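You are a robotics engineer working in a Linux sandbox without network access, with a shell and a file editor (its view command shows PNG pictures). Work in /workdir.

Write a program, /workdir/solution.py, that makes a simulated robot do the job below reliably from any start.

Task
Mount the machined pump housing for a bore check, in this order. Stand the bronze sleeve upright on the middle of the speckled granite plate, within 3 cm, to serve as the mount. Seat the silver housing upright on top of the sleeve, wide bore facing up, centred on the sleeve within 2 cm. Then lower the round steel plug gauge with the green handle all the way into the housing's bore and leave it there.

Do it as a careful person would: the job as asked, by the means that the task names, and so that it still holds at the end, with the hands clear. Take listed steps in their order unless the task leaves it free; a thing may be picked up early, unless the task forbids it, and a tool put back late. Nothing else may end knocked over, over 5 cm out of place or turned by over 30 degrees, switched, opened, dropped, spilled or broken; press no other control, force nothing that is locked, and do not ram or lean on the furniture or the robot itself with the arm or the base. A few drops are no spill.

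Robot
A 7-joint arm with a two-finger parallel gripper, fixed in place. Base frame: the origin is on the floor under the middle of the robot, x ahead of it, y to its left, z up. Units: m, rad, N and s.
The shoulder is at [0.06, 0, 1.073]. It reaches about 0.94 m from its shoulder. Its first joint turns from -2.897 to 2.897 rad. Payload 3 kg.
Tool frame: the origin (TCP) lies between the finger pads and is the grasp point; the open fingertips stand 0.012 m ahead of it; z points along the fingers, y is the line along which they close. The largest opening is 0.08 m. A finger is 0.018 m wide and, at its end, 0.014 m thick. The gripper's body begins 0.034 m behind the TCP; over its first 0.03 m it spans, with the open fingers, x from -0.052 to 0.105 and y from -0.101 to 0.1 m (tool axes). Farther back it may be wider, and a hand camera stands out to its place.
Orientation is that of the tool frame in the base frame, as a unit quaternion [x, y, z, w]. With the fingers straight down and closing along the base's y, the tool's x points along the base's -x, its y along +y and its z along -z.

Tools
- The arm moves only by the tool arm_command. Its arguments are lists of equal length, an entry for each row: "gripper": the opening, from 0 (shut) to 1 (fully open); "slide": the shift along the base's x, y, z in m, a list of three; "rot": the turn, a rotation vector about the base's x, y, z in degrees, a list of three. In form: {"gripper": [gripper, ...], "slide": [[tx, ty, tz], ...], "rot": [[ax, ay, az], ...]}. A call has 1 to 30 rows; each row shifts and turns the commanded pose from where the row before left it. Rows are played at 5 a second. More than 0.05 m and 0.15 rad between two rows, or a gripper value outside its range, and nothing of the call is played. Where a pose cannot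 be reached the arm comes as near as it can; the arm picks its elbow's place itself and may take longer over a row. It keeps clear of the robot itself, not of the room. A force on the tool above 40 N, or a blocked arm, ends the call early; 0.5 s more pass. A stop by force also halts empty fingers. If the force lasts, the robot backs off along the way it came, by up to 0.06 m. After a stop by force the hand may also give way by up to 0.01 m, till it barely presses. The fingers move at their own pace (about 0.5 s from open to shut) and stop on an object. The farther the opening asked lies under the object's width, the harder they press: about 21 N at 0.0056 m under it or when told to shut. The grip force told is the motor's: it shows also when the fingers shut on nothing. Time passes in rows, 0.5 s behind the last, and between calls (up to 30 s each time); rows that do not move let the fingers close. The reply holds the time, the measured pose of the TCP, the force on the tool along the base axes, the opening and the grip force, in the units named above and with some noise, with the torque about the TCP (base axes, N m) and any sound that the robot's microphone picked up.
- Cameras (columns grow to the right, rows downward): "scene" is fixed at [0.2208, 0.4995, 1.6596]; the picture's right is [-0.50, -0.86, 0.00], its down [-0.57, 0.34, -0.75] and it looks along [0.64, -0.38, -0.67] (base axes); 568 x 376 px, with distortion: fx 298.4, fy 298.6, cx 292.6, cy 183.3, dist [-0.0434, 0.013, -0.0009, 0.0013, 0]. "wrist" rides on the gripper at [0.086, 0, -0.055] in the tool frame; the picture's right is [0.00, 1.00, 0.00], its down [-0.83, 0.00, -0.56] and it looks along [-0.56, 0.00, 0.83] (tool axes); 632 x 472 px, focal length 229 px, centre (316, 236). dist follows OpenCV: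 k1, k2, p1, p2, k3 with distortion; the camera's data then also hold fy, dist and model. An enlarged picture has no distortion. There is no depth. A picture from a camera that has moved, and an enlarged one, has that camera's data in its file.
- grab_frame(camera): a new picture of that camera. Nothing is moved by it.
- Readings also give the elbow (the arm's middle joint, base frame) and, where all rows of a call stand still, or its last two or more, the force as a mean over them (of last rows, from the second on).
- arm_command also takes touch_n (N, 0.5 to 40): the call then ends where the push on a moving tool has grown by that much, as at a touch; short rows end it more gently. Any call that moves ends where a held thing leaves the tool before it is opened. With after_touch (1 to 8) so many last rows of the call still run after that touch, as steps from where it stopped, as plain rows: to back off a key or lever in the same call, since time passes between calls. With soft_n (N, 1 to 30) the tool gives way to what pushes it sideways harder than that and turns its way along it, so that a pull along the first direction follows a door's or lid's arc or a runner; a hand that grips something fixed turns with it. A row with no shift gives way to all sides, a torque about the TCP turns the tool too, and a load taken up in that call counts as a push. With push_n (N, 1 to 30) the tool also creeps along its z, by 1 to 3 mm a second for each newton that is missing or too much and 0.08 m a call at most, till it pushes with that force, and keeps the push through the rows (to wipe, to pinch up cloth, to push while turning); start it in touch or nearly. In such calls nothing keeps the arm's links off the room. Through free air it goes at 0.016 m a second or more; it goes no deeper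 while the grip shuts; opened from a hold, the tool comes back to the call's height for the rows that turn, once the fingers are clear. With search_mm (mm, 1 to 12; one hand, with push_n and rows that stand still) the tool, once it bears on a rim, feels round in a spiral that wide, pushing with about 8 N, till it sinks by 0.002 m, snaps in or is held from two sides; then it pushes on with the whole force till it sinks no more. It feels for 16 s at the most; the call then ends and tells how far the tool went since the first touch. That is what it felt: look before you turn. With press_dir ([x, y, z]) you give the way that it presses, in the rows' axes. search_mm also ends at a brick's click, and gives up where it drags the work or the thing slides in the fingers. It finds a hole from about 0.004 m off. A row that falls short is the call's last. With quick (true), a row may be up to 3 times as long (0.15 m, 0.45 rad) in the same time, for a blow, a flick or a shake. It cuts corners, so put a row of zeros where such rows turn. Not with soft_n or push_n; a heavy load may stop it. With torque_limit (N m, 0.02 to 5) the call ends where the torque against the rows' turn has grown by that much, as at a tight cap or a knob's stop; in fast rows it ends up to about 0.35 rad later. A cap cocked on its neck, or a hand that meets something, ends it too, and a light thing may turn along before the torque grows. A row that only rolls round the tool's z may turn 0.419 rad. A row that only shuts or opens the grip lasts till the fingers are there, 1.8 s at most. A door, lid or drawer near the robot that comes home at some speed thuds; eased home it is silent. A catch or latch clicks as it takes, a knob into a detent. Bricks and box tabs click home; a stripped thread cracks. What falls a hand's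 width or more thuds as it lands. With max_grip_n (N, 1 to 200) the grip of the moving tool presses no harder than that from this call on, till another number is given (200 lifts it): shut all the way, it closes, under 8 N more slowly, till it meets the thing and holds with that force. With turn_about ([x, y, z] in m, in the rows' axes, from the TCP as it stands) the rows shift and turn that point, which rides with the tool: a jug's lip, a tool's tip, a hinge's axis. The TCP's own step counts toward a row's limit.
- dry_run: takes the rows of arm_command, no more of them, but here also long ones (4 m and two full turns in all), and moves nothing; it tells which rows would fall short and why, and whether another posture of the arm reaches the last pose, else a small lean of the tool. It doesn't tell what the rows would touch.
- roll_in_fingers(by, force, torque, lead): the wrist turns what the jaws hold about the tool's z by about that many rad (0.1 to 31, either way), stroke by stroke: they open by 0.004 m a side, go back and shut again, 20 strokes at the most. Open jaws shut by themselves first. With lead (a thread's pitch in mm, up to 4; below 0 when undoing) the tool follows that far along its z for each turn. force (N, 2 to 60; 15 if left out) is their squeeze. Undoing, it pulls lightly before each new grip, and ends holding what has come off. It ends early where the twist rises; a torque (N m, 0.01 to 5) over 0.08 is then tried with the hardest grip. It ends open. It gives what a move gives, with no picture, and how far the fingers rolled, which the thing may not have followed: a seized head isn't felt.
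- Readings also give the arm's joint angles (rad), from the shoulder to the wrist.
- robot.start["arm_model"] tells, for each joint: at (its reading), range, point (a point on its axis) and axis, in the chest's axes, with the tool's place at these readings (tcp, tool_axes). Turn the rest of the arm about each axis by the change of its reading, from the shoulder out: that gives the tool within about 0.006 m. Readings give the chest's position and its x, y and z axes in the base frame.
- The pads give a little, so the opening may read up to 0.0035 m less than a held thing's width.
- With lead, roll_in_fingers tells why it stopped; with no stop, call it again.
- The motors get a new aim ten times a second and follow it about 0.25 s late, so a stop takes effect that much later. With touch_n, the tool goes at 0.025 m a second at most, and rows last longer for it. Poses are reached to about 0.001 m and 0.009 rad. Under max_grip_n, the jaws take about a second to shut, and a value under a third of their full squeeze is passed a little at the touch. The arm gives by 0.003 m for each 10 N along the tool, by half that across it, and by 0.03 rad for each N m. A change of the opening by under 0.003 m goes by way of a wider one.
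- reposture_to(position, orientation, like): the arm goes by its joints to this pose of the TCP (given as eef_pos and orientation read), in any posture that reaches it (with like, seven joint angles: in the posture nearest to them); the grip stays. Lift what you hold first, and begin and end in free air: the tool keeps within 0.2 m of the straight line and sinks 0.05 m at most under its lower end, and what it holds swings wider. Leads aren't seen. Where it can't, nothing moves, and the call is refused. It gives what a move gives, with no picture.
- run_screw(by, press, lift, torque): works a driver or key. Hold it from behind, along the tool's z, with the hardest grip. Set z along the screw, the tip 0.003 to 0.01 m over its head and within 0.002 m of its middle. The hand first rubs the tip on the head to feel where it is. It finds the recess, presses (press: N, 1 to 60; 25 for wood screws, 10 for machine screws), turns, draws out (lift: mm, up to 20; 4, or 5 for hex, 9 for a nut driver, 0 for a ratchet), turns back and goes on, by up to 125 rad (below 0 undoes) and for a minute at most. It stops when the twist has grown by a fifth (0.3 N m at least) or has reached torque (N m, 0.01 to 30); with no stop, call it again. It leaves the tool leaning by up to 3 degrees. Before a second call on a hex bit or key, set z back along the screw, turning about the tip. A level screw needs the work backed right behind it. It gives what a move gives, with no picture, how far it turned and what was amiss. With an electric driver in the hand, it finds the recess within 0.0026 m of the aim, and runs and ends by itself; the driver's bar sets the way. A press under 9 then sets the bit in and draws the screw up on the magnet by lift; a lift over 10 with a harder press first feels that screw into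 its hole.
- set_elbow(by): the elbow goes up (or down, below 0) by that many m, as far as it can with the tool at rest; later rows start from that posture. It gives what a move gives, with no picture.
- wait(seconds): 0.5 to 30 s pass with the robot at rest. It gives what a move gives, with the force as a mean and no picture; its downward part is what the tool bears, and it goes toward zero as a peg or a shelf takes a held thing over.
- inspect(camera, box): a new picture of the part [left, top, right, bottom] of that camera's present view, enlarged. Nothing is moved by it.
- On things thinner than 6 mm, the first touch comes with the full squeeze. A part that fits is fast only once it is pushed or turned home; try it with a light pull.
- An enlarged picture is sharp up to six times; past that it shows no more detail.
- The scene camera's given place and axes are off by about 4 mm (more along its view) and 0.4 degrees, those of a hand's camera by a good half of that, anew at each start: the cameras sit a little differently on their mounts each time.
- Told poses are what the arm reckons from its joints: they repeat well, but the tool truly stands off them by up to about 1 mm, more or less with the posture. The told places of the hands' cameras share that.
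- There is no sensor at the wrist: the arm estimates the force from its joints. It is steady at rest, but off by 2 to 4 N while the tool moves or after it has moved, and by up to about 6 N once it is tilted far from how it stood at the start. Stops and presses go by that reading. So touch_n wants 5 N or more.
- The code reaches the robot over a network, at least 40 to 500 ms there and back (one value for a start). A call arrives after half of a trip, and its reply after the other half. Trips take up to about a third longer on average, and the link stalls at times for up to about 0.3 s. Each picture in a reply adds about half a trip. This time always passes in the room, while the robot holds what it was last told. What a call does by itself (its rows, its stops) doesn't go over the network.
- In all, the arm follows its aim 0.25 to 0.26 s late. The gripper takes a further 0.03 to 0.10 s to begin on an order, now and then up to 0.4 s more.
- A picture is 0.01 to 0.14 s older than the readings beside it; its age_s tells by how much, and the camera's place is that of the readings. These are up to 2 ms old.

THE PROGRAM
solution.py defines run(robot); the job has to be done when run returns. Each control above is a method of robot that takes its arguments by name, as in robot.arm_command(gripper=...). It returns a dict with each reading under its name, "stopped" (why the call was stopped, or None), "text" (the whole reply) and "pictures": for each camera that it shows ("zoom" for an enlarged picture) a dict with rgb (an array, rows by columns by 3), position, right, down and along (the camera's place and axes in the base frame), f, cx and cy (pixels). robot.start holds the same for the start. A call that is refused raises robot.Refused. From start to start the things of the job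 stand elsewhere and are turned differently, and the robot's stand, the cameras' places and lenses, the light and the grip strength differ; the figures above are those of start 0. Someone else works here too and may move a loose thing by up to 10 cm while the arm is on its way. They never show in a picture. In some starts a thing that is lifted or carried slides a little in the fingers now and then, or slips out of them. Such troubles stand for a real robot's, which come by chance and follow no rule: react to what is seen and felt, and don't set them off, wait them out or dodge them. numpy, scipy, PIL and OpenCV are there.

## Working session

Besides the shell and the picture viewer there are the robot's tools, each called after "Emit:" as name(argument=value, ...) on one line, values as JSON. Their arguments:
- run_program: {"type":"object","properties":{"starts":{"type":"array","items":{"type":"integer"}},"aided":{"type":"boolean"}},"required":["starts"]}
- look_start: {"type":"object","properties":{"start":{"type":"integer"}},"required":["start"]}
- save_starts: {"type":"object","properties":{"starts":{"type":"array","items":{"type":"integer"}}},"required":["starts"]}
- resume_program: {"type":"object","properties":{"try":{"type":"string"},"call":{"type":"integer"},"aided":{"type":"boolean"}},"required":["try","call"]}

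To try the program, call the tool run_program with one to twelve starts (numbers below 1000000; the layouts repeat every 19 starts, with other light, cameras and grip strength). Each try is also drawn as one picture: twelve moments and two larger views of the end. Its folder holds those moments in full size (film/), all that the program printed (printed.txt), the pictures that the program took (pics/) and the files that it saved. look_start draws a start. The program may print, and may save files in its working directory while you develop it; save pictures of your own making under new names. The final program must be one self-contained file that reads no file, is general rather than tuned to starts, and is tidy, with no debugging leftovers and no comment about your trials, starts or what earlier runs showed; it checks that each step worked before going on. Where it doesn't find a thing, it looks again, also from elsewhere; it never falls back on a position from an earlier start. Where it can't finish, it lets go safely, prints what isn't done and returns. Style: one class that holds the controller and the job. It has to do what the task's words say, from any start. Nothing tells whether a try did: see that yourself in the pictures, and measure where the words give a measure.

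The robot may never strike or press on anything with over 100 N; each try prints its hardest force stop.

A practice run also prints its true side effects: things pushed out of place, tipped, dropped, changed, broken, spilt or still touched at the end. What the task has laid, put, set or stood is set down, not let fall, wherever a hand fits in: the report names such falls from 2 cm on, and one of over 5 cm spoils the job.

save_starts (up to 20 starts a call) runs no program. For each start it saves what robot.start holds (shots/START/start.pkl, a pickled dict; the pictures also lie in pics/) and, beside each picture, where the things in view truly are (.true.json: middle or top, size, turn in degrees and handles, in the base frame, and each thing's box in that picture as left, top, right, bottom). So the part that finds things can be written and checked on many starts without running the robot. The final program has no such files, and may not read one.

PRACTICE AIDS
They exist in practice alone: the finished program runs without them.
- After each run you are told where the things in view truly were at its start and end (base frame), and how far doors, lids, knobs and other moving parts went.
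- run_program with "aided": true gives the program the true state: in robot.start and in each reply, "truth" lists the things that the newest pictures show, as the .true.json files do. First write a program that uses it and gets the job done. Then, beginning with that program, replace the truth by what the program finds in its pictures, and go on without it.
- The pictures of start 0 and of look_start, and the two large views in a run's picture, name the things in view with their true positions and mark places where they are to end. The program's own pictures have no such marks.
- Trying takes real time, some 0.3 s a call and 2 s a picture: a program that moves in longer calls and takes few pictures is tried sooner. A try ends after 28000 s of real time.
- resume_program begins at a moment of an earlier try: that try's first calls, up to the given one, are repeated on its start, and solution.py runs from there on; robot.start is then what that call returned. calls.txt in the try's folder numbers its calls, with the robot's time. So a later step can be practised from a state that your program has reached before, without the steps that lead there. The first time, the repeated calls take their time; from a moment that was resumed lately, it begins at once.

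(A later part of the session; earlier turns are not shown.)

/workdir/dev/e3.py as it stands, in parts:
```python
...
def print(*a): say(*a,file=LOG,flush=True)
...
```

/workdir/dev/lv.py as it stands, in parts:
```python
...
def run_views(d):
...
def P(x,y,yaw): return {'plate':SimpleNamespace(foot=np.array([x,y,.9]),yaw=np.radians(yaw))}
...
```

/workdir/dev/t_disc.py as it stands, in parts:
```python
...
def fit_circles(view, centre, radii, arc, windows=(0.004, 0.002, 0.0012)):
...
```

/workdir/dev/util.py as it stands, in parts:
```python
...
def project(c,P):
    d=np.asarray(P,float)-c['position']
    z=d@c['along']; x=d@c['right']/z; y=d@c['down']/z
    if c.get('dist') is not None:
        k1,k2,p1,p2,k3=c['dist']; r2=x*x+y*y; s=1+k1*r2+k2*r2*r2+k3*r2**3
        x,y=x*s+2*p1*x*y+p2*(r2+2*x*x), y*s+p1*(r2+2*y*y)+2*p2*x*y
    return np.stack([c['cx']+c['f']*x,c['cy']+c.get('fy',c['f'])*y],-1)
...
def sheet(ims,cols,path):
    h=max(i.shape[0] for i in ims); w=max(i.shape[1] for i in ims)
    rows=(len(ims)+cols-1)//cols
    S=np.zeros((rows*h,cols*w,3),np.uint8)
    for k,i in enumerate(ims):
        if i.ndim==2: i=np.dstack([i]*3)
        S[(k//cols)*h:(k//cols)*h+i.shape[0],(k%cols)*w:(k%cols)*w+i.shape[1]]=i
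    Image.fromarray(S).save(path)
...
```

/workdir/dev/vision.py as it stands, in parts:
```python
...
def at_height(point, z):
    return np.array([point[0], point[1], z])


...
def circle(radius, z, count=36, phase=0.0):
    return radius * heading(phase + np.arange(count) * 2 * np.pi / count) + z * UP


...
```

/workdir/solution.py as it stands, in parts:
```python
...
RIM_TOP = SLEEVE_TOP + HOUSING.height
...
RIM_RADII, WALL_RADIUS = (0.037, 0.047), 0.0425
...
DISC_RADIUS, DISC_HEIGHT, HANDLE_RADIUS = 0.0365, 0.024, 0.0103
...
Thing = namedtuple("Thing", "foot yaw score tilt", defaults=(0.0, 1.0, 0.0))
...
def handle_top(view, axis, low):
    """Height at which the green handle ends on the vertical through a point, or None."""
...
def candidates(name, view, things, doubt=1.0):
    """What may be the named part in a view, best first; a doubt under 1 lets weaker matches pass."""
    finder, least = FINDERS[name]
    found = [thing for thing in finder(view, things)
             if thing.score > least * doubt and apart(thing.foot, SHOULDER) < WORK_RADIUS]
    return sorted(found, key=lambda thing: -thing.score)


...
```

View /workdir/runs/057_start310/film.png

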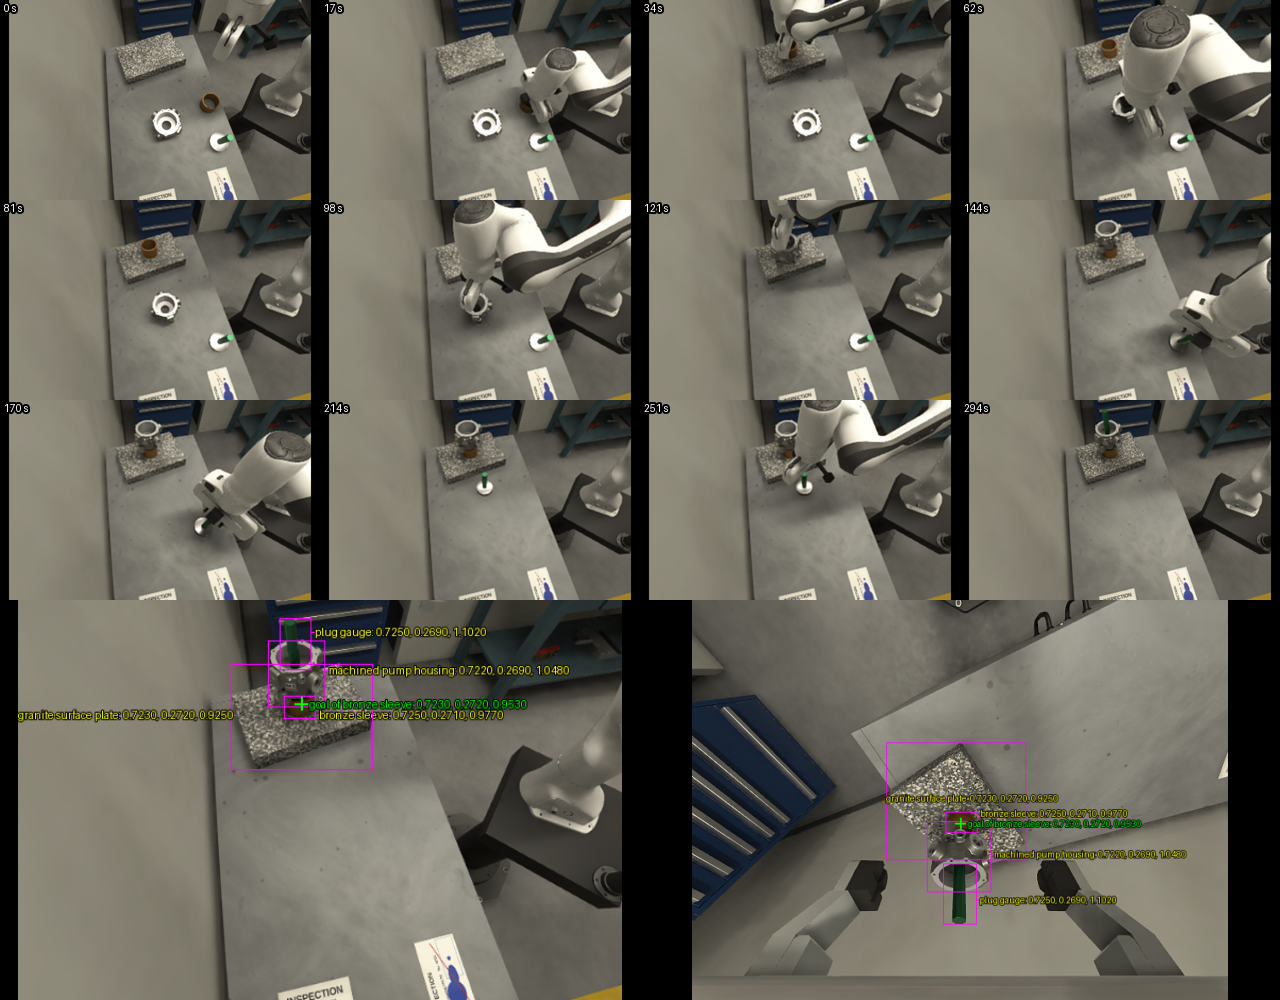

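Emit:
run_program(starts=[312,313,314,315,316,317,318,319,320,321,322,323])

```text
start 312: the program ran to its end; ended at 119 s after 76 calls; force stops 0; side effects: none; picture: runs/058_start312/film.png
truly, at the start (base frame, m): bronze sleeve middle [0.354, 0.255, 0.927], turned -166.0 degrees; granite surface plate middle [0.632, 0.387, 0.925], turned 60.0 degrees; machined pump housing middle [0.395, 0.613, 0.944], turned 162.0 degrees; plug gauge middle [0.197, 0.414, 0.962], turned 75.0 degrees; blotted card middle [0.141, 0.566, 0.9], its own corners [[0.07, 0.584, 0.9], [0.159, 0.494, 0.9], [0.213, 0.548, 0.9], [0.123, 0.637, 0.9]], 100% lying open; inspection card middle [0.296, 0.72, 0.901], turned -135.0 degrees
truly, at the end (base frame, m): bronze sleeve middle [0.635, 0.387, 0.977], turned -173.0 degrees; granite surface plate middle [0.632, 0.387, 0.925], turned 60.0 degrees; machined pump housing middle [0.634, 0.39, 1.048], turned 160.0 degrees; plug gauge middle [0.634, 0.387, 1.102], turned 56.0 degrees
truly, parts that move: parts scale tare button slides from 0 (shut) to 2 (open) mm: -0 at the start, -0 to -0 on the way, -0 at the end
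Done: the sleeve stands on the middle of the plate
Done: the housing is seated on the sleeve
Done: the gauge is all the way in the bore

start 313: the program ran to its end; ended at 137 s after 86 calls; force stops 0; side effects: none; picture: runs/058_start313/film.png
truly, at the start (base frame, m): bronze sleeve middle [0.463, 0.39, 0.927], turned -158.0 degrees; granite surface plate middle [0.61, 0.185, 0.925], turned 127.0 degrees; machined pump housing middle [0.524, 0.534, 0.944], turned -60.0 degrees; plug gauge middle [0.3, 0.547, 0.962], turned 177.0 degrees; No 2 housing's bore top [0.526, 0.536, 0.934], turned -36.0 degrees; blotted card middle [0.141, 0.636, 0.9], its own corners [[0.07, 0.654, 0.9], [0.159, 0.565, 0.9], [0.213, 0.618, 0.9], [0.123, 0.708, 0.9]], 100% lying open; parts scale tare button middle [0.027, 0.699, 0.919], slid to -0.0 (shut 0.0, open 0.002)
truly, at the end (base frame, m): bronze sleeve middle [0.615, 0.188, 0.977], turned 177.0 degrees; granite surface plate middle [0.61, 0.185, 0.925], turned 127.0 degrees; machined pump housing middle [0.613, 0.187, 1.048], turned -115.0 degrees; plug gauge middle [0.615, 0.186, 1.102], turned 130.0 degrees
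truly, parts that move: parts scale tare button slides from 0 (shut) to 2 (open) mm: -0 at the start, -0 to -0 on the way, -0 at the end
Done: the sleeve stands on the middle of the plate
Done: the housing is seated on the sleeve
Done: the gauge is all the way in the bore

start 314: the program ran to its end; ended at 283 s after 148 calls; force stops 0; side effects: none; picture: runs/058_start314/film.png
truly, at the start (base frame, m): bronze sleeve middle [0.638, 0.41, 0.927], turned -93.0 degrees; granite surface plate middle [0.716, 0.166, 0.925], turned 155.0 degrees; machined pump housing middle [0.527, 0.648, 0.944], turned 166.0 degrees; plug gauge middle [0.463, 0.359, 0.962], turned -32.0 degrees; No 2 housing's bore top [0.527, 0.645, 0.934], turned -170.0 degrees
truly, at the end (base frame, m): bronze sleeve middle [0.716, 0.17, 0.977], turned -113.0 degrees; granite surface plate middle [0.716, 0.166, 0.925], turned 155.0 degrees; machined pump housing middle [0.711, 0.172, 1.048], turned 139.0 degrees; plug gauge middle [0.71, 0.169, 1.102], turned -54.0 degrees
Done: the sleeve stands on the middle of the plate
Done: the housing is seated on the sleeve
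Done: the gauge is all the way in the bore

start 315: the program ran to its end; ended at 141 s after 84 calls; force stops 0; side effects: none; picture: runs/058_start315/film.png
truly, at the start (base frame, m): bronze sleeve middle [0.393, 0.354, 0.927], turned -81.0 degrees; granite surface plate middle [0.8, 0.361, 0.925], turned 82.0 degrees; machined pump housing middle [0.462, 0.667, 0.944], turned 58.0 degrees; plug gauge middle [0.527, 0.494, 0.962], turned 155.0 degrees; No 2 housing's bore top [0.459, 0.668, 0.934], turned 82.0 degrees
truly, at the end (base frame, m): bronze sleeve middle [0.796, 0.36, 0.977], turned -102.0 degrees; granite surface plate middle [0.8, 0.361, 0.925], turned 82.0 degrees; machined pump housing middle [0.796, 0.358, 1.048], turned -17.0 degrees; plug gauge middle [0.795, 0.361, 1.102], turned 139.0 degrees
truly, parts that move: parts scale tare button slides from 0 (shut) to 2 (open) mm: -0 at the start, -0 to -0 on the way, -0 at the end
Done: the sleeve stands on the middle of the plate
Done: the housing is seated on the sleeve
Done: the gauge is all the way in the bore

start 316: the program ran to its end; ended at 134 s after 79 calls; force stops 0; side effects: none; picture: runs/058_start316/film.png
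truly, at the start (base frame, m): bronze sleeve middle [0.433, 0.274, 0.927], turned 1.0 degrees; granite surface plate middle [0.658, 0.176, 0.925], turned -137.0 degrees; machined pump housing middle [0.507, 0.407, 0.944], turned -137.0 degrees; plug gauge middle [0.415, 0.575, 0.962], turned 50.0 degrees; No 2 housing's bore top [0.509, 0.406, 0.934], turned -113.0 degrees; blotted card middle [0.177, 0.601, 0.9], its own corners [[0.105, 0.619, 0.9], [0.195, 0.529, 0.9], [0.249, 0.583, 0.9], [0.159, 0.673, 0.9]], 100% lying open; inspection card middle [0.349, 0.774, 0.901], turned -135.0 degrees; parts scale middle [0.112, 0.791, 0.909], turned -45.0 degrees
truly, at the end (base frame, m): bronze sleeve middle [0.658, 0.18, 0.977], turned -20.0 degrees; granite surface plate middle [0.658, 0.176, 0.925], turned -137.0 degrees; machined pump housing middle [0.653, 0.18, 1.048], turned -124.0 degrees; plug gauge middle [0.656, 0.18, 1.102], turned -5.0 degrees
truly, parts that move: parts scale tare button slides from 0 (shut) to 2 (open) mm: -0 at the start, -0 to -0 on the way, -0 at the end
Done: the sleeve stands on the middle of the plate
Done: the housing is seated on the sleeve
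Done: the gauge is all the way in the bore

start 317: the program ran to its end; ended at 148 s after 102 calls; force stops 0; side effects: none; picture: runs/058_start317/film.png
truly, at the start (base frame, m): bronze sleeve middle [0.324, 0.581, 0.927], turned -102.0 degrees; granite surface plate middle [0.724, 0.264, 0.925], turned -72.0 degrees; machined pump housing middle [0.451, 0.443, 0.944], turned 141.0 degrees; plug gauge middle [0.373, 0.73, 0.962], turned 150.0 degrees; No 2 housing's bore top [0.45, 0.441, 0.934], turned 165.0 degrees
truly, at the end (base frame, m): bronze sleeve middle [0.723, 0.262, 0.977], turned -131.0 degrees; granite surface plate middle [0.724, 0.264, 0.925], turned -72.0 degrees; machined pump housing middle [0.723, 0.263, 1.048], turned 147.0 degrees; plug gauge middle [0.723, 0.26, 1.102], turned 89.0 degrees
truly, parts that move: parts scale tare button slides from 0 (shut) to 2 (open) mm: -0 at the start, -0 to -0 on the way, -0 at the end
Setback: the housing slipped out of the fingers
Done: the sleeve stands on the middle of the plate
Done: the housing is seated on the sleeve
Done: the gauge is all the way in the bore

start 318: the program ran to its end; ended at 131 s after 79 calls; force stops 0; side effects: none; picture: runs/058_start318/film.png
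truly, at the start (base frame, m): bronze sleeve middle [0.461, 0.28, 0.927], turned 19.0 degrees; granite surface plate middle [0.75, 0.276, 0.925], turned -26.0 degrees; machined pump housing middle [0.48, 0.697, 0.944], turned -70.0 degrees; plug gauge middle [0.345, 0.624, 0.962], turned -132.0 degrees; No 2 housing's bore top [0.482, 0.699, 0.934], turned -46.0 degrees
truly, at the end (base frame, m): bronze sleeve middle [0.752, 0.273, 0.977], turned 6.0 degrees; granite surface plate middle [0.75, 0.276, 0.925], turned -26.0 degrees; machined pump housing middle [0.75, 0.272, 1.048], turned -113.0 degrees; plug gauge middle [0.753, 0.272, 1.102], turned 178.0 degrees
truly, parts that move: parts scale tare button slides from 0 (shut) to 2 (open) mm: -0 at the start, -0 to -0 on the way, -0 at the end
Done: the sleeve stands on the middle of the plate
Done: the housing is seated on the sleeve
Done: the gauge is all the way in the bore

start 319: the program ran to its end; ended at 191 s after 117 calls; force stops 0; side effects: none; picture: runs/058_start319/film.png
truly, at the start (base frame, m): bronze sleeve middle [0.391, 0.346, 0.927], turned -130.0 degrees; granite surface plate middle [0.721, 0.264, 0.925], turned -163.0 degrees; machined pump housing middle [0.379, 0.666, 0.944], turned 162.0 degrees; plug gauge middle [0.32, 0.472, 0.962], turned 25.0 degrees; No 2 housing's bore top [0.379, 0.663, 0.934], turned -174.0 degrees
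truly, at the end (base frame, m): bronze sleeve middle [0.715, 0.265, 0.977], turned -154.0 degrees; granite surface plate middle [0.721, 0.264, 0.925], turned -163.0 degrees; machined pump housing middle [0.715, 0.267, 1.048], turned 70.0 degrees; plug gauge middle [0.712, 0.267, 1.102], turned -1.0 degrees
truly, parts that move: parts scale tare button slides from 0 (shut) to 2 (open) mm: -0 at the start, -0 to -0 on the way, -0 at the end
Setback: the housing slipped out of the fingers
Setback: the housing slipped out of the fingers
Done: the sleeve stands on the middle of the plate
Done: the housing is seated on the sleeve
Done: the gauge is all the way in the bore

start 320: the program ran to its end; ended at 125 s after 87 calls; force stops 0; side effects: none; picture: runs/058_start320/film.png
truly, at the start (base frame, m): bronze sleeve middle [0.134, 0.462, 0.927], turned -49.0 degrees; granite surface plate middle [0.493, 0.435, 0.925], turned -46.0 degrees; machined pump housing middle [0.448, 0.701, 0.944], turned 54.0 degrees; plug gauge middle [0.153, 0.728, 0.962], turned -18.0 degrees; No 2 housing's bore top [0.445, 0.701, 0.934], turned 78.0 degrees
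truly, at the end (base frame, m): bronze sleeve middle [0.493, 0.439, 0.977], turned -84.0 degrees; granite surface plate middle [0.493, 0.435, 0.925], turned -46.0 degrees; machined pump housing middle [0.493, 0.439, 1.048], turned 1.0 degrees; plug gauge middle [0.492, 0.442, 1.102], turned -67.0 degrees
truly, parts that move: parts scale tare button slides from 0 (shut) to 2 (open) mm: -0 at the start, -0 to -0 on the way, -0 at the end
Done: the sleeve stands on the middle of the plate
Done: the housing is seated on the sleeve
Done: the gauge is all the way in the bore

start 321: the program ran to its end; ended at 127 s after 75 calls; force stops 0; side effects: none; picture: runs/058_start321/film.png
truly, at the start (base frame, m): bronze sleeve middle [0.554, 0.406, 0.927], turned 67.0 degrees; granite surface plate middle [0.747, 0.233, 0.925], turned -52.0 degrees; machined pump housing middle [0.605, 0.555, 0.944], turned -32.0 degrees; plug gauge middle [0.435, 0.45, 0.962], turned -1.0 degrees; blotted card middle [0.177, 0.601, 0.9], its own corners [[0.105, 0.619, 0.9], [0.195, 0.529, 0.9], [0.248, 0.583, 0.9], [0.159, 0.673, 0.9]], 100% lying open
truly, at the end (base frame, m): bronze sleeve middle [0.749, 0.236, 0.977], turned 16.0 degrees; granite surface plate middle [0.747, 0.233, 0.925], turned -52.0 degrees; machined pump housing middle [0.748, 0.234, 1.048], turned -36.0 degrees; plug gauge middle [0.749, 0.237, 1.102], turned -49.0 degrees
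Done: the sleeve stands on the middle of the plate
Done: the housing is seated on the sleeve
Done: the gauge is all the way in the bore

start 322: the program ran to its end; ended at 116 s after 77 calls; force stops 0; side effects: none; picture: runs/058_start322/film.png
truly, at the start (base frame, m): bronze sleeve middle [0.447, 0.29, 0.927], turned -163.0 degrees; granite surface plate middle [0.718, 0.341, 0.925], turned -159.0 degrees; machined pump housing middle [0.548, 0.583, 0.944], turned -11.0 degrees; plug gauge middle [0.36, 0.542, 0.962], turned 33.0 degrees
truly, at the end (base frame, m): bronze sleeve middle [0.719, 0.341, 0.977], turned -172.0 degrees; granite surface plate middle [0.718, 0.341, 0.925], turned -159.0 degrees; machined pump housing middle [0.716, 0.339, 1.048], turned -28.0 degrees; plug gauge middle [0.717, 0.341, 1.102], turned 4.0 degrees
truly, parts that move: parts scale tare button slides from 0 (shut) to 2 (open) mm: -0 at the start, -0 to -0 on the way, -0 at the end
Done: the sleeve stands on the middle of the plate
Done: the housing is seated on the sleeve
Done: the gauge is all the way in the bore

start 323: the program ran to its end; ended at 149 s after 94 calls; force stops 0; side effects: none; picture: runs/058_start323/film.png
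truly, at the start (base frame, m): bronze sleeve middle [0.512, -0.065, 0.927], turned 178.0 degrees; granite surface plate middle [0.793, -0.259, 0.925], turned -119.0 degrees; machined pump housing middle [0.841, 0.024, 0.944], turned -73.0 degrees; plug gauge middle [0.698, 0.247, 0.962], turned -26.0 degrees; blotted card middle [0.6, 0.3, 0.9], its own corners [[0.562, 0.363, 0.9], [0.562, 0.237, 0.9], [0.638, 0.236, 0.9], [0.638, 0.363, 0.9]], 100% lying open; parts scale tare button middle [0.593, 0.425, 0.919], slid to -0.0 (shut 0.0, open 0.002)
truly, at the end (base frame, m): bronze sleeve middle [0.788, -0.259, 0.977], turned 167.0 degrees; granite surface plate middle [0.793, -0.259, 0.925], turned -119.0 degrees; machined pump housing middle [0.787, -0.258, 1.048], turned -71.0 degrees; plug gauge middle [0.789, -0.256, 1.102], turned -87.0 degrees; No 2 housing's bore top [0.789, -0.256, 1.038], turned -47.0 degrees
truly, parts that move: parts scale tare button slides from 0 (shut) to 2 (open) mm: -0 at the start, -0 to -0 on the way, -0 at the end
Setback: the housing slipped out of the fingers
Done: the sleeve stands on the middle of the plate
Done: the housing is seated on the sleeve
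Done: the gauge is all the way in the bore
```

```bash
cd /workdir/dev; cat > t58.py <<'E'
from lv import *
V=run_views(sys.argv[1])
for k,v in V.items():
    if v.cam=='wrist':
        t=handle_top(v,v.tcp,v.tcp[2]-.08)
        print(k,v.tcp.round(4),np.degrees(v.R.as_euler('ZYX')).round(1),t and round(t-.125,4))
E
python t58.py 058_start314; sed -n 60,150p ../runs/058_start314/calls.txt | awk '{printf "%s:%s%s ",$1,$2,substr($4,1,1)}'
```

```text
2 [ 0.5541 -0.0763  1.3095] [171.4   0.1 179.7] None
7 [0.4669 0.1923 1.3103] [-154.3    0.1 -179.6] None
11 [0.6053 0.3952 1.0633] [-144.4    0.3  179.6] None
16 [0.6364 0.4102 0.9832] [-144.3    0.1 -179.9] None
23 [0.6679 0.1589 1.0631] [-165.2    0.3  179.6] None
34 [0.5021 0.1158 1.2496] [-165.1    0.3 -179.9] None
38 [0.5041 0.6201 1.0974] [-125.8    3.9  179.7] None
42 [0.5534 0.6136 1.018 ] [-138.7    5.2 -180. ] None
49 [0.6831 0.2244 1.0982] [-164.7    5.4  179.9] None
60 [0.5025 0.1148 1.2496] [-165.3    0.6  179.7] None
64 [0.4357 0.3367 1.1341] [-138.   -0. -180.] 0.9414
68 [0.4617 0.3576 1.0541] [-142.9    1.9  179.7] 0.8979
73 [0.4614 0.358  0.9995] [-142.9    2.5 -180. ] 0.8972
76 [0.6733 0.262  1.219 ] [-165.1    2.3  179.6] 1.1178
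79 [0.7159 0.1702 1.2188] [-165.1    2.6  180. ] 1.1177
82 [0.716  0.1703 1.1949] [-165.2    2.5 -180. ] 1.0933
87 [0.7174 0.1689 1.191 ] [-165.2    2.8 -180. ] 1.0899
90 [0.7166 0.1683 1.1904] [-165.7    2.4  179.9] 1.0892
92 [0.7164 0.1685 1.1909] [-164.9    2.4  179.9] 1.0898
96 [0.7155 0.1683 1.1905] [-164.8    2.6 -180. ] 1.0894
99 [0.7152 0.1679 1.1902] [-165.9    2.5  179.9] 1.0891
102 [0.7081 0.1639 1.1874] [-162.5    3.9  179.3] 1.0866
104 [0.709  0.1662 1.1859] [-165.9    2.2 -180. ] 1.0858
107 [0.7086 0.167  1.185 ] [-165.7    2.4  179.6] 1.0861
109 [0.7079 0.167  1.1839] [-165.8    2.8  179.7] 1.0856
112 [0.7079 0.1678 1.1829] [-165.9    2.5  179.7] 1.0852
114 [0.7073 0.1676 1.1819] [-165.8    2.6  179.9] 1.0842
117 [0.7074 0.1678 1.1809] [-165.9    2.4  179.9] 1.0831
119 [0.7074 0.168  1.1797] [-165.9    2.5  179.9] 1.0819
122 [0.7072 0.1682 1.1787] [-165.9    2.8  179.7] 1.081
124 [0.7067 0.1677 1.1776] [-165.8    2.7  179.8] 1.0799
127 [0.7065 0.1678 1.1772] [-166.1    3.1  179.9] 1.0795
129 [0.7076 0.1684 1.1773] [-165.6    2.3 -179.8] 1.0795
135 [0.5022 0.1149 1.2501] [-165.5    0.4  179.8] 1.1485
138 [0.4459 0.1306 1.2697] [-165.5    0.3  179.8] None
140 [0.4585 0.0736 1.2713] [-165.5    0.4  179.8] None
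144 [0.6944 0.1671 1.3182] [-164.9    7.5 -179.8] None
146 [0.6367 0.1827 1.338 ] [-164.9    7.5 -179.8] None
148 [0.6518 0.1256 1.3385] [-164.9    7.5 -179.9] None
153 [0.7071 0.1667 1.2408] [-164.9    2.2  179.9] 1.0847
158 [0.7069 0.1674 1.1864] [-165.5    2.2  179.9] 1.0852
160 [0.707  0.1678 1.1841] [-165.6    2.6 -180. ] 1.0853
163 [0.7076 0.1685 1.1799] [-166.2    1.9  180. ] 1.082
165 [0.7069 0.1682 1.1772] [-165.9    2.4  179.7] 1.0794
167 [0.7071 0.1682 1.1762] [-165.9    2.5  179.8] 1.0784
170 [0.7081 0.1678 1.1342] [-166.3    1.5  179.6] 1.0368
175 [0.5027 0.1154 1.2496] [-165.3    0.3 -179.9] 1.134
60:88.3g 61:94.1a 62:94.2g 63:95.0i 64:98.5a 65:98.7g 66:100.0a 67:100.2g 68:100.4i 69:101.4a 70:102.9a 71:104.1a 72:104.2g 73:110.8a 74:111.0g 75:111.9a 76:112.1g 77:112.3i 78:113.3a 79:114.5a 80:114.7g 81:121.2a 82:121.4g 83:138.3a 84:138.5g 85:145.1a 86:145.2g 87:151.7a 88:151.9g 89:158.4a 90:158.6g 91:165.1a 92:165.3g 93:171.8a 94:172.0g 95:178.6a 96:178.7g 97:185.3a 98:185.4g 99:192.0a 100:192.1g 101:198.7a 102:198.8g 103:205.3a 104:205.5g 105:212.1a 106:212.2g 107:214.8a 108:216.3a 109:217.8a 110:219.8a 111:220.0g 112:220.4i 113:222.7a 114:222.9g 115:224.8a 116:225.0g 117:226.9a 118:229.1a 119:229.2g 120:230.4a 121:230.6g 122:232.5a 123:232.6g 124:233.9a 125:234.2i 126:236.0a 127:236.8a 128:237.0g 129:237.9a 130:240.8a 131:242.2a 132:242.4g 133:248.9a 134:249.1g 135:255.6a 136:255.8g 137:262.4a 138:262.5g 139:269.1a 140:269.2g 141:275.8a 142:275.9g 143:277.5a 144:278.9a 145:280.4a 146:282.5a 147:282.6g 148:283.0i 
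```

View /workdir/runs/058_start314/film.png

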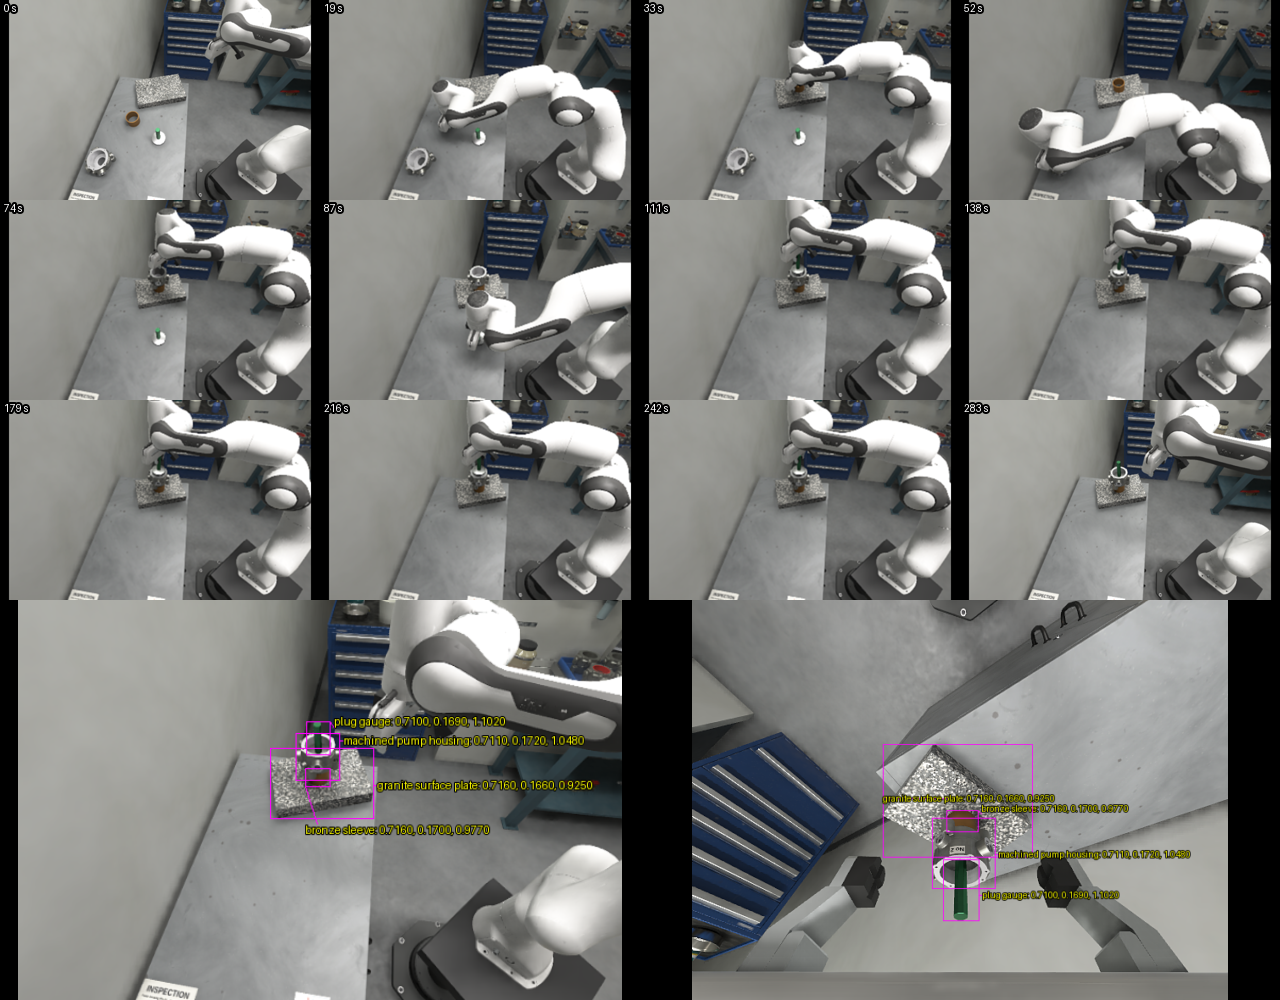

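```bash
cd /workdir/dev; cat > t59.py <<'E'
from lv import *
V=run_views('058_start314')
print([(k,v.cam) for k,v in V.items() if 75<k<105])
pl=P(.716,.166,155); pl['plate']=Thing(pl['plate'].foot,pl['plate'].yaw)
h=candidates('housing',V[77],pl,0.8)[0]; print(h); mouth=at_height(h.foot,RIM_TOP)
ims=[]
for k in [k for k,v in V.items() if 80<k<100 and v.cam=='zoom']:
    v=V[k]; foot=v.tcp[2]-(1.2188-1.1177-0.0028)
    disc=fit_circles(v,at_height(v.tcp,foot+DISC_HEIGHT),[DISC_RADIUS]); rim=fit_circles(v,mouth,RIM_RADII[1:],share=.6)
    print(k,v.tcp,disc,rim,(disc-rim)*1000)
    im=v.rgb.copy()
    for c,r,col in ((disc,DISC_RADIUS,(255,0,0)),(rim,.047,(0,255,255)),(rim,.037,(255,255,0))):
        for p in project(v,c+circle(r,0,60)): cv2.circle(im,tuple(p.round().astype(int)),1,col,-1)
    ims+= [cv2.resize(im,None,fx=1.5,fy=1.5)]
sheet(ims,2,'o.png')
E
python t59.py
```

```text
[(76, 'wrist'), (77, 'zoom'), (79, 'wrist'), (82, 'wrist'), (83, 'zoom'), (87, 'wrist'), (90, 'wrist'), (92, 'wrist'), (93, 'zoom'), (96, 'wrist'), (99, 'wrist'), (102, 'wrist'), (104, 'wrist')]
Thing(foot=array([0.7161, 0.17  , 1.004 ]), yaw=np.float64(2.4609142453120048), score=np.float32(0.9254786), tilt=0.0)
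83 [0.716  0.1703 1.1949] [0.716  0.1703 1.1206] [0.7162 0.1693 1.092 ] [-0.2617  0.9921 28.6461]
93 [0.7164 0.1685 1.1909] [0.7173 0.1693 1.1166] [0.7163 0.1689 1.092 ] [ 1.0007  0.4016 24.6209]
```

View /workdir/dev/o.png

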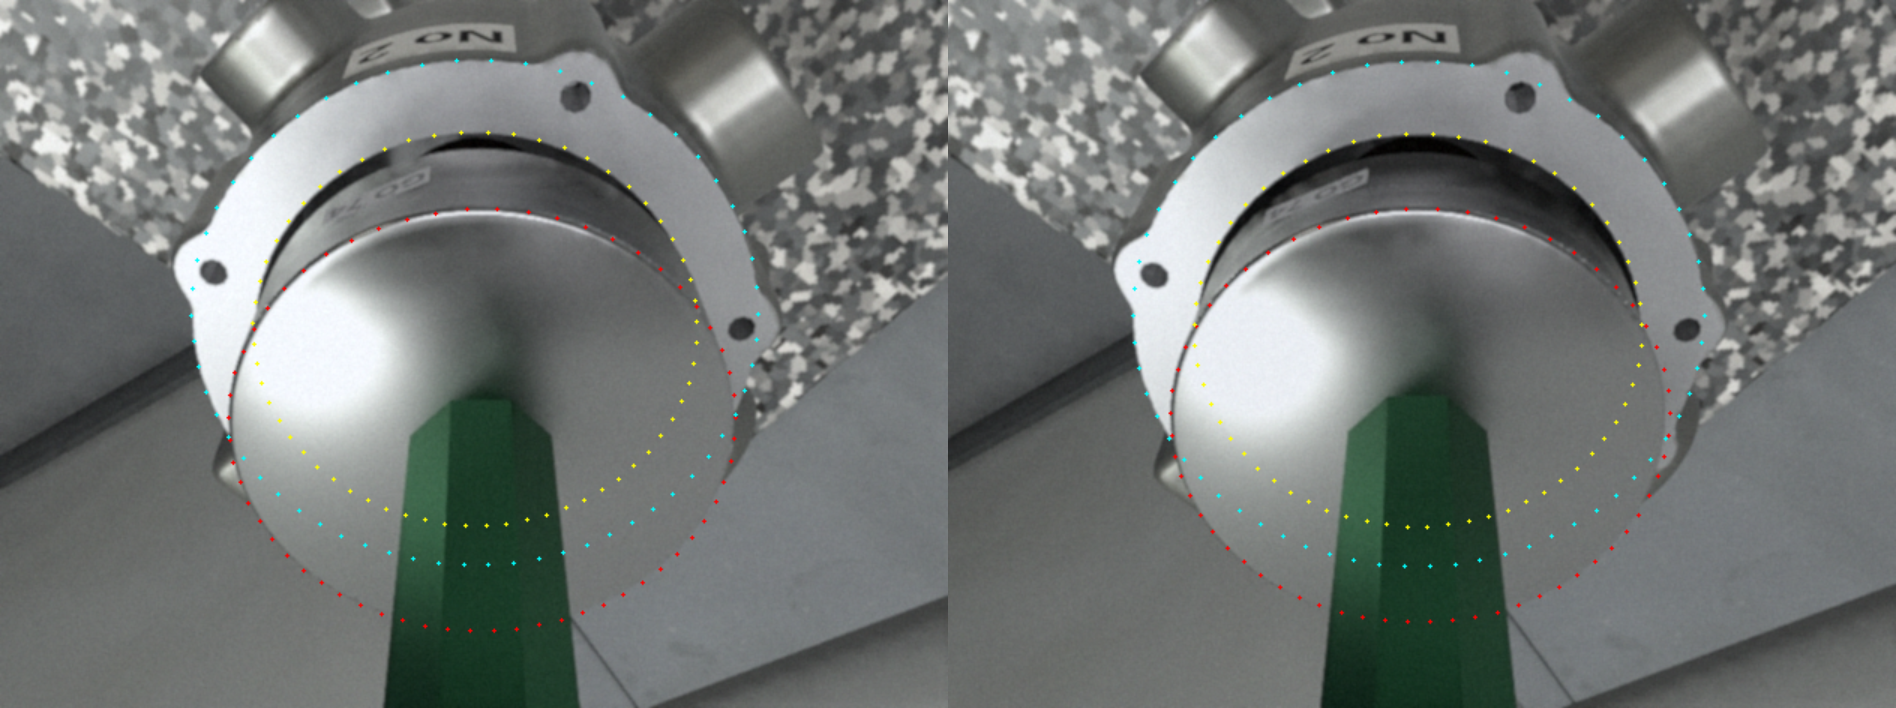

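Emit:
run_program(starts=[5001,5002,5003,5004,5005,5006,5007,5008,5009,5010,5011,5012])

```text
start 5001: the program ran to its end; ended at 162 s after 128 calls; force stops 0; side effects: none; picture: runs/059_start5001/film.png
truly, at the start (base frame, m): bronze sleeve middle [0.409, 0.289, 0.927], turned -132.0 degrees; granite surface plate middle [0.734, 0.344, 0.925], turned 33.0 degrees; machined pump housing middle [0.5, 0.582, 0.944], turned 114.0 degrees; plug gauge middle [0.282, 0.467, 0.962], turned -117.0 degrees; No 2 housing's bore top [0.498, 0.58, 0.934], turned 138.0 degrees; blotted card middle [0.177, 0.601, 0.9], its own corners [[0.105, 0.619, 0.9], [0.195, 0.529, 0.9], [0.248, 0.583, 0.9], [0.159, 0.673, 0.9]], 100% lying open; parts scale tare button middle [0.136, 0.737, 0.919], slid to -0.0 (shut 0.0, open 0.002)
truly, at the end (base frame, m): bronze sleeve middle [0.739, 0.34, 0.977], turned -146.0 degrees; granite surface plate middle [0.734, 0.344, 0.925], turned 33.0 degrees; machined pump housing middle [0.739, 0.339, 1.048], turned 70.0 degrees; plug gauge middle [0.736, 0.339, 1.102], turned -176.0 degrees; No 2 housing's bore top [0.736, 0.339, 1.038], turned 94.0 degrees
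truly, parts that move: parts scale tare button slides from 0 (shut) to 2 (open) mm: -0 at the start, -0 to -0 on the way, -0 at the end
Setback: the gauge slipped out of the fingers
Setback: the gauge slipped out of the fingers
Done: the sleeve stands on the middle of the plate
Done: the housing is seated on the sleeve
Done: the gauge is all the way in the bore

start 5002: the program ran to its end; ended at 122 s after 80 calls; force stops 0; side effects: none; picture: runs/059_start5002/film.png
truly, at the start (base frame, m): bronze sleeve middle [0.421, 0.47, 0.927], turned 125.0 degrees; granite surface plate middle [0.631, 0.266, 0.925], turned 152.0 degrees; machined pump housing middle [0.576, 0.543, 0.944], turned 149.0 degrees; plug gauge middle [0.455, 0.725, 0.962], turned 136.0 degrees; No 2 housing's bore top [0.576, 0.54, 0.934], turned 173.0 degrees
truly, at the end (base frame, m): bronze sleeve middle [0.629, 0.265, 0.977], turned 98.0 degrees; granite surface plate middle [0.631, 0.266, 0.925], turned 152.0 degrees; machined pump housing middle [0.629, 0.266, 1.048], turned 150.0 degrees; plug gauge middle [0.629, 0.263, 1.102], turned 92.0 degrees
Done: the sleeve stands on the middle of the plate
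Done: the housing is seated on the sleeve
Done: the gauge is all the way in the bore

start 5003: the program ran to its end; ended at 114 s after 82 calls; force stops 0; side effects: none; picture: runs/059_start5003/film.png
truly, at the start (base frame, m): bronze sleeve middle [0.364, 0.342, 0.927], turned 168.0 degrees; granite surface plate middle [0.723, 0.272, 0.925], turned 146.0 degrees; machined pump housing middle [0.467, 0.521, 0.944], turned -6.0 degrees; plug gauge middle [0.26, 0.465, 0.962], turned -27.0 degrees; No 2 housing's bore top [0.466, 0.524, 0.934], turned 18.0 degrees
truly, at the end (base frame, m): bronze sleeve middle [0.728, 0.274, 0.977], turned 142.0 degrees; granite surface plate middle [0.723, 0.272, 0.925], turned 146.0 degrees; machined pump housing middle [0.724, 0.27, 1.048], turned -35.0 degrees; plug gauge middle [0.725, 0.273, 1.102], turned -90.0 degrees
truly, parts that move: parts scale tare button slides from 0 (shut) to 2 (open) mm: -0 at the start, -0 to -0 on the way, -0 at the end
Done: the sleeve stands on the middle of the plate
Done: the housing is seated on the sleeve
Done: the gauge is all the way in the bore

start 5004: the program ran to its end; ended at 128 s after 80 calls; force stops 0; side effects: none; picture: runs/059_start5004/film.png
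truly, at the start (base frame, m): bronze sleeve middle [0.324, 0.468, 0.927], turned -172.0 degrees; granite surface plate middle [0.716, 0.346, 0.925], turned -22.0 degrees; machined pump housing middle [0.495, 0.657, 0.944], turned -165.0 degrees; plug gauge middle [0.28, 0.602, 0.962], turned 33.0 degrees; No 2 housing's bore top [0.496, 0.655, 0.934], turned -141.0 degrees
truly, at the end (base frame, m): bronze sleeve middle [0.718, 0.348, 0.977], turned 156.0 degrees; granite surface plate middle [0.716, 0.346, 0.925], turned -22.0 degrees; machined pump housing middle [0.718, 0.35, 1.048], turned 164.0 degrees; plug gauge middle [0.718, 0.347, 1.102], turned 5.0 degrees
truly, parts that move: parts scale tare button slides from 0 (shut) to 2 (open) mm: -0 at the start, -0 to -0 on the way, -0 at the end
Done: the sleeve stands on the middle of the plate
Done: the housing is seated on the sleeve
Done: the gauge is all the way in the bore

start 5005: the program ran to its end; ended at 162 s after 127 calls; force stops 0; side effects: none; picture: runs/059_start5005/film.png
truly, at the start (base frame, m): bronze sleeve middle [0.354, 0.255, 0.927], turned -166.0 degrees; granite surface plate middle [0.632, 0.387, 0.925], turned 60.0 degrees; machined pump housing middle [0.395, 0.613, 0.944], turned 162.0 degrees; plug gauge middle [0.197, 0.414, 0.962], turned 75.0 degrees; blotted card middle [0.141, 0.566, 0.9], its own corners [[0.07, 0.584, 0.9], [0.159, 0.494, 0.9], [0.213, 0.548, 0.9], [0.123, 0.637, 0.9]], 100% lying open; inspection card middle [0.296, 0.72, 0.901], turned -135.0 degrees; parts scale middle [0.059, 0.738, 0.909], turned -45.0 degrees
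truly, at the end (base frame, m): bronze sleeve middle [0.639, 0.388, 0.977], turned -173.0 degrees; granite surface plate middle [0.632, 0.387, 0.925], turned 60.0 degrees; machined pump housing middle [0.641, 0.39, 1.048], turned 160.0 degrees; plug gauge middle [0.641, 0.387, 1.102], turned 56.0 degrees
truly, parts that move: parts scale tare button slides from 0 (shut) to 2 (open) mm: -0 at the start, -0 to -0 on the way, -0 at the end
Setback: the gauge slipped out of the fingers
Setback: the gauge slipped out of the fingers
Done: the sleeve stands on the middle of the plate
Done: the housing is seated on the sleeve
Done: the gauge is all the way in the bore

start 5006: the program ran to its end; ended at 205 s after 108 calls; force stops 0; side effects: none; picture: runs/059_start5006/film.png
truly, at the start (base frame, m): bronze sleeve middle [0.463, 0.39, 0.927], turned -158.0 degrees; granite surface plate middle [0.61, 0.185, 0.925], turned 127.0 degrees; machined pump housing middle [0.524, 0.534, 0.944], turned -60.0 degrees; plug gauge middle [0.3, 0.547, 0.962], turned 177.0 degrees; No 2 housing's bore top [0.526, 0.536, 0.934], turned -36.0 degrees
truly, at the end (base frame, m): bronze sleeve middle [0.611, 0.185, 0.977], turned 177.0 degrees; granite surface plate middle [0.61, 0.185, 0.925], turned 127.0 degrees; machined pump housing middle [0.608, 0.184, 1.048], turned -115.0 degrees; plug gauge middle [0.611, 0.184, 1.102], turned 131.0 degrees
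truly, parts that move: parts scale tare button slides from 0 (shut) to 2 (open) mm: -0 at the start, -0 to -0 on the way, -0 at the end
Setback: the gauge slipped out of the fingers
Done: the sleeve stands on the middle of the plate
Done: the housing is seated on the sleeve
Done: the gauge is all the way in the bore

start 5007: the program ran to its end; ended at 129 s after 75 calls; force stops 0; side effects: none; picture: runs/059_start5007/film.png
truly, at the start (base frame, m): bronze sleeve middle [0.638, 0.41, 0.927], turned -93.0 degrees; granite surface plate middle [0.716, 0.165, 0.925], turned 155.0 degrees; machined pump housing middle [0.527, 0.648, 0.944], turned 166.0 degrees; plug gauge middle [0.463, 0.359, 0.962], turned -32.0 degrees; No 2 housing's bore top [0.528, 0.645, 0.934], turned -170.0 degrees
truly, at the end (base frame, m): bronze sleeve middle [0.716, 0.161, 0.977], turned -114.0 degrees; granite surface plate middle [0.716, 0.165, 0.925], turned 155.0 degrees; machined pump housing middle [0.718, 0.162, 1.048], turned 140.0 degrees; plug gauge middle [0.717, 0.159, 1.102], turned -54.0 degrees
Done: the sleeve stands on the middle of the plate
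Done: the housing is seated on the sleeve
Done: the gauge is all the way in the bore

start 5008: the program ran to its end; ended at 157 s after 92 calls; force stops 0; side effects: none; picture: runs/059_start5008/film.png
truly, at the start (base frame, m): bronze sleeve middle [0.393, 0.354, 0.927], turned -81.0 degrees; granite surface plate middle [0.8, 0.361, 0.925], turned 82.0 degrees; machined pump housing middle [0.462, 0.667, 0.944], turned 58.0 degrees; plug gauge middle [0.527, 0.494, 0.962], turned 154.0 degrees
truly, at the end (base frame, m): bronze sleeve middle [0.797, 0.36, 0.977], turned -102.0 degrees; granite surface plate middle [0.8, 0.361, 0.925], turned 82.0 degrees; machined pump housing middle [0.799, 0.36, 1.048], turned 63.0 degrees; plug gauge middle [0.796, 0.36, 1.102], turned 138.0 degrees
Done: the sleeve stands on the middle of the plate
Done: the housing is seated on the sleeve
Done: the gauge is all the way in the bore

start 5009: the program ran to its end; ended at 138 s after 95 calls; force stops 0; side effects: none; picture: runs/059_start5009/film.png
truly, at the start (base frame, m): bronze sleeve middle [0.433, 0.274, 0.927], turned 1.0 degrees; granite surface plate middle [0.658, 0.176, 0.925], turned -137.0 degrees; machined pump housing middle [0.507, 0.407, 0.944], turned -137.0 degrees; plug gauge middle [0.415, 0.575, 0.962], turned 50.0 degrees; No 2 housing's bore top [0.509, 0.406, 0.934], turned -113.0 degrees; blotted card middle [0.177, 0.601, 0.9], its own corners [[0.105, 0.619, 0.9], [0.195, 0.529, 0.9], [0.249, 0.583, 0.9], [0.159, 0.673, 0.9]], 100% lying open; parts scale tare button middle [0.091, 0.692, 0.919], slid to -0.0 (shut 0.0, open 0.002)
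truly, at the end (base frame, m): bronze sleeve middle [0.657, 0.18, 0.977], turned -19.0 degrees; granite surface plate middle [0.658, 0.176, 0.925], turned -137.0 degrees; machined pump housing middle [0.655, 0.18, 1.048], turned -125.0 degrees; plug gauge middle [0.658, 0.179, 1.102], turned -6.0 degrees
truly, parts that move: parts scale tare button slides from 0 (shut) to 2 (open) mm: -0 at the start, -0 to -0 on the way, -0 at the end
Setback: the housing slipped out of the fingers
Done: the sleeve stands on the middle of the plate
Done: the housing is seated on the sleeve
Done: the gauge is all the way in the bore

start 5010: the program ran to its end; ended at 138 s after 78 calls; force stops 0; side effects: none; picture: runs/059_start5010/film.png
truly, at the start (base frame, m): bronze sleeve middle [0.324, 0.581, 0.927], turned -102.0 degrees; granite surface plate middle [0.724, 0.265, 0.925], turned -72.0 degrees; machined pump housing middle [0.451, 0.443, 0.944], turned 141.0 degrees; plug gauge middle [0.373, 0.731, 0.962], turned 150.0 degrees; No 2 housing's bore top [0.45, 0.441, 0.934], turned 165.0 degrees
truly, at the end (base frame, m): bronze sleeve middle [0.723, 0.265, 0.977], turned -131.0 degrees; granite surface plate middle [0.724, 0.265, 0.925], turned -72.0 degrees; machined pump housing middle [0.723, 0.268, 1.048], turned 148.0 degrees; plug gauge middle [0.723, 0.265, 1.102], turned 89.0 degrees
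truly, parts that move: parts scale tare button slides from 0 (shut) to 2 (open) mm: -0 at the start, -0 to -0 on the way, -0 at the end
Done: the sleeve stands on the middle of the plate
Done: the housing is seated on the sleeve
Done: the gauge is all the way in the bore

start 5011: the program ran to its end; ended at 140 s after 81 calls; force stops 0; side effects: none; picture: runs/059_start5011/film.png
truly, at the start (base frame, m): bronze sleeve middle [0.461, 0.28, 0.927], turned 19.0 degrees; granite surface plate middle [0.75, 0.276, 0.925], turned -26.0 degrees; machined pump housing middle [0.48, 0.697, 0.944], turned -70.0 degrees; plug gauge middle [0.345, 0.624, 0.962], turned -132.0 degrees; No 2 housing's bore top [0.482, 0.699, 0.934], turned -46.0 degrees
truly, at the end (base frame, m): bronze sleeve middle [0.754, 0.279, 0.977], turned 6.0 degrees; granite surface plate middle [0.75, 0.276, 0.925], turned -26.0 degrees; machined pump housing middle [0.752, 0.279, 1.048], turned -115.0 degrees; plug gauge middle [0.755, 0.279, 1.102], turned 179.0 degrees
truly, parts that move: parts scale tare button slides from 0 (shut) to 2 (open) mm: -0 at the start, -0 to -0 on the way, -0 at the end
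Done: the sleeve stands on the middle of the plate
Done: the housing is seated on the sleeve
Done: the gauge is all the way in the bore

start 5012: the program ran to its end; ended at 128 s after 83 calls; force stops 0; side effects: none; picture: runs/059_start5012/film.png
truly, at the start (base frame, m): bronze sleeve middle [0.391, 0.346, 0.927], turned -130.0 degrees; granite surface plate middle [0.721, 0.264, 0.925], turned -163.0 degrees; machined pump housing middle [0.379, 0.666, 0.944], turned 162.0 degrees; plug gauge middle [0.32, 0.472, 0.962], turned 25.0 degrees; No 2 housing's bore top [0.379, 0.663, 0.934], turned -174.0 degrees; blotted card middle [0.177, 0.601, 0.9], its own corners [[0.105, 0.619, 0.9], [0.195, 0.529, 0.9], [0.249, 0.583, 0.9], [0.159, 0.673, 0.9]], 100% lying open; parts scale tare button middle [0.08, 0.753, 0.919], slid to -0.0 (shut 0.0, open 0.002)
truly, at the end (base frame, m): bronze sleeve middle [0.719, 0.264, 0.977], turned -154.0 degrees; granite surface plate middle [0.721, 0.264, 0.925], turned -163.0 degrees; machined pump housing middle [0.719, 0.264, 1.048], turned 150.0 degrees; plug gauge middle [0.719, 0.261, 1.102], turned -1.0 degrees; No 2 housing's bore top [0.719, 0.261, 1.038], turned 174.0 degrees
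truly, parts that move: parts scale tare button slides from 0 (shut) to 2 (open) mm: -0 at the start, -0 to -0 on the way, -0 at the end
Done: the sleeve stands on the middle of the plate
Done: the housing is seated on the sleeve
Done: the gauge is all the way in the bore
```

```bash
cd /workdir && cmp solution.py dev/sol_v057.py && echo same && python3 -m py_compile solution.py && wc -l solution.py && grep -nE "open\(|pickle|truth|np\.load|imread|imwrite" solution.py; grep -nE "^class |^def run" solution.py
```

```text
same
991 solution.py
470:class BoreCheck:
990:def run(robot):
```

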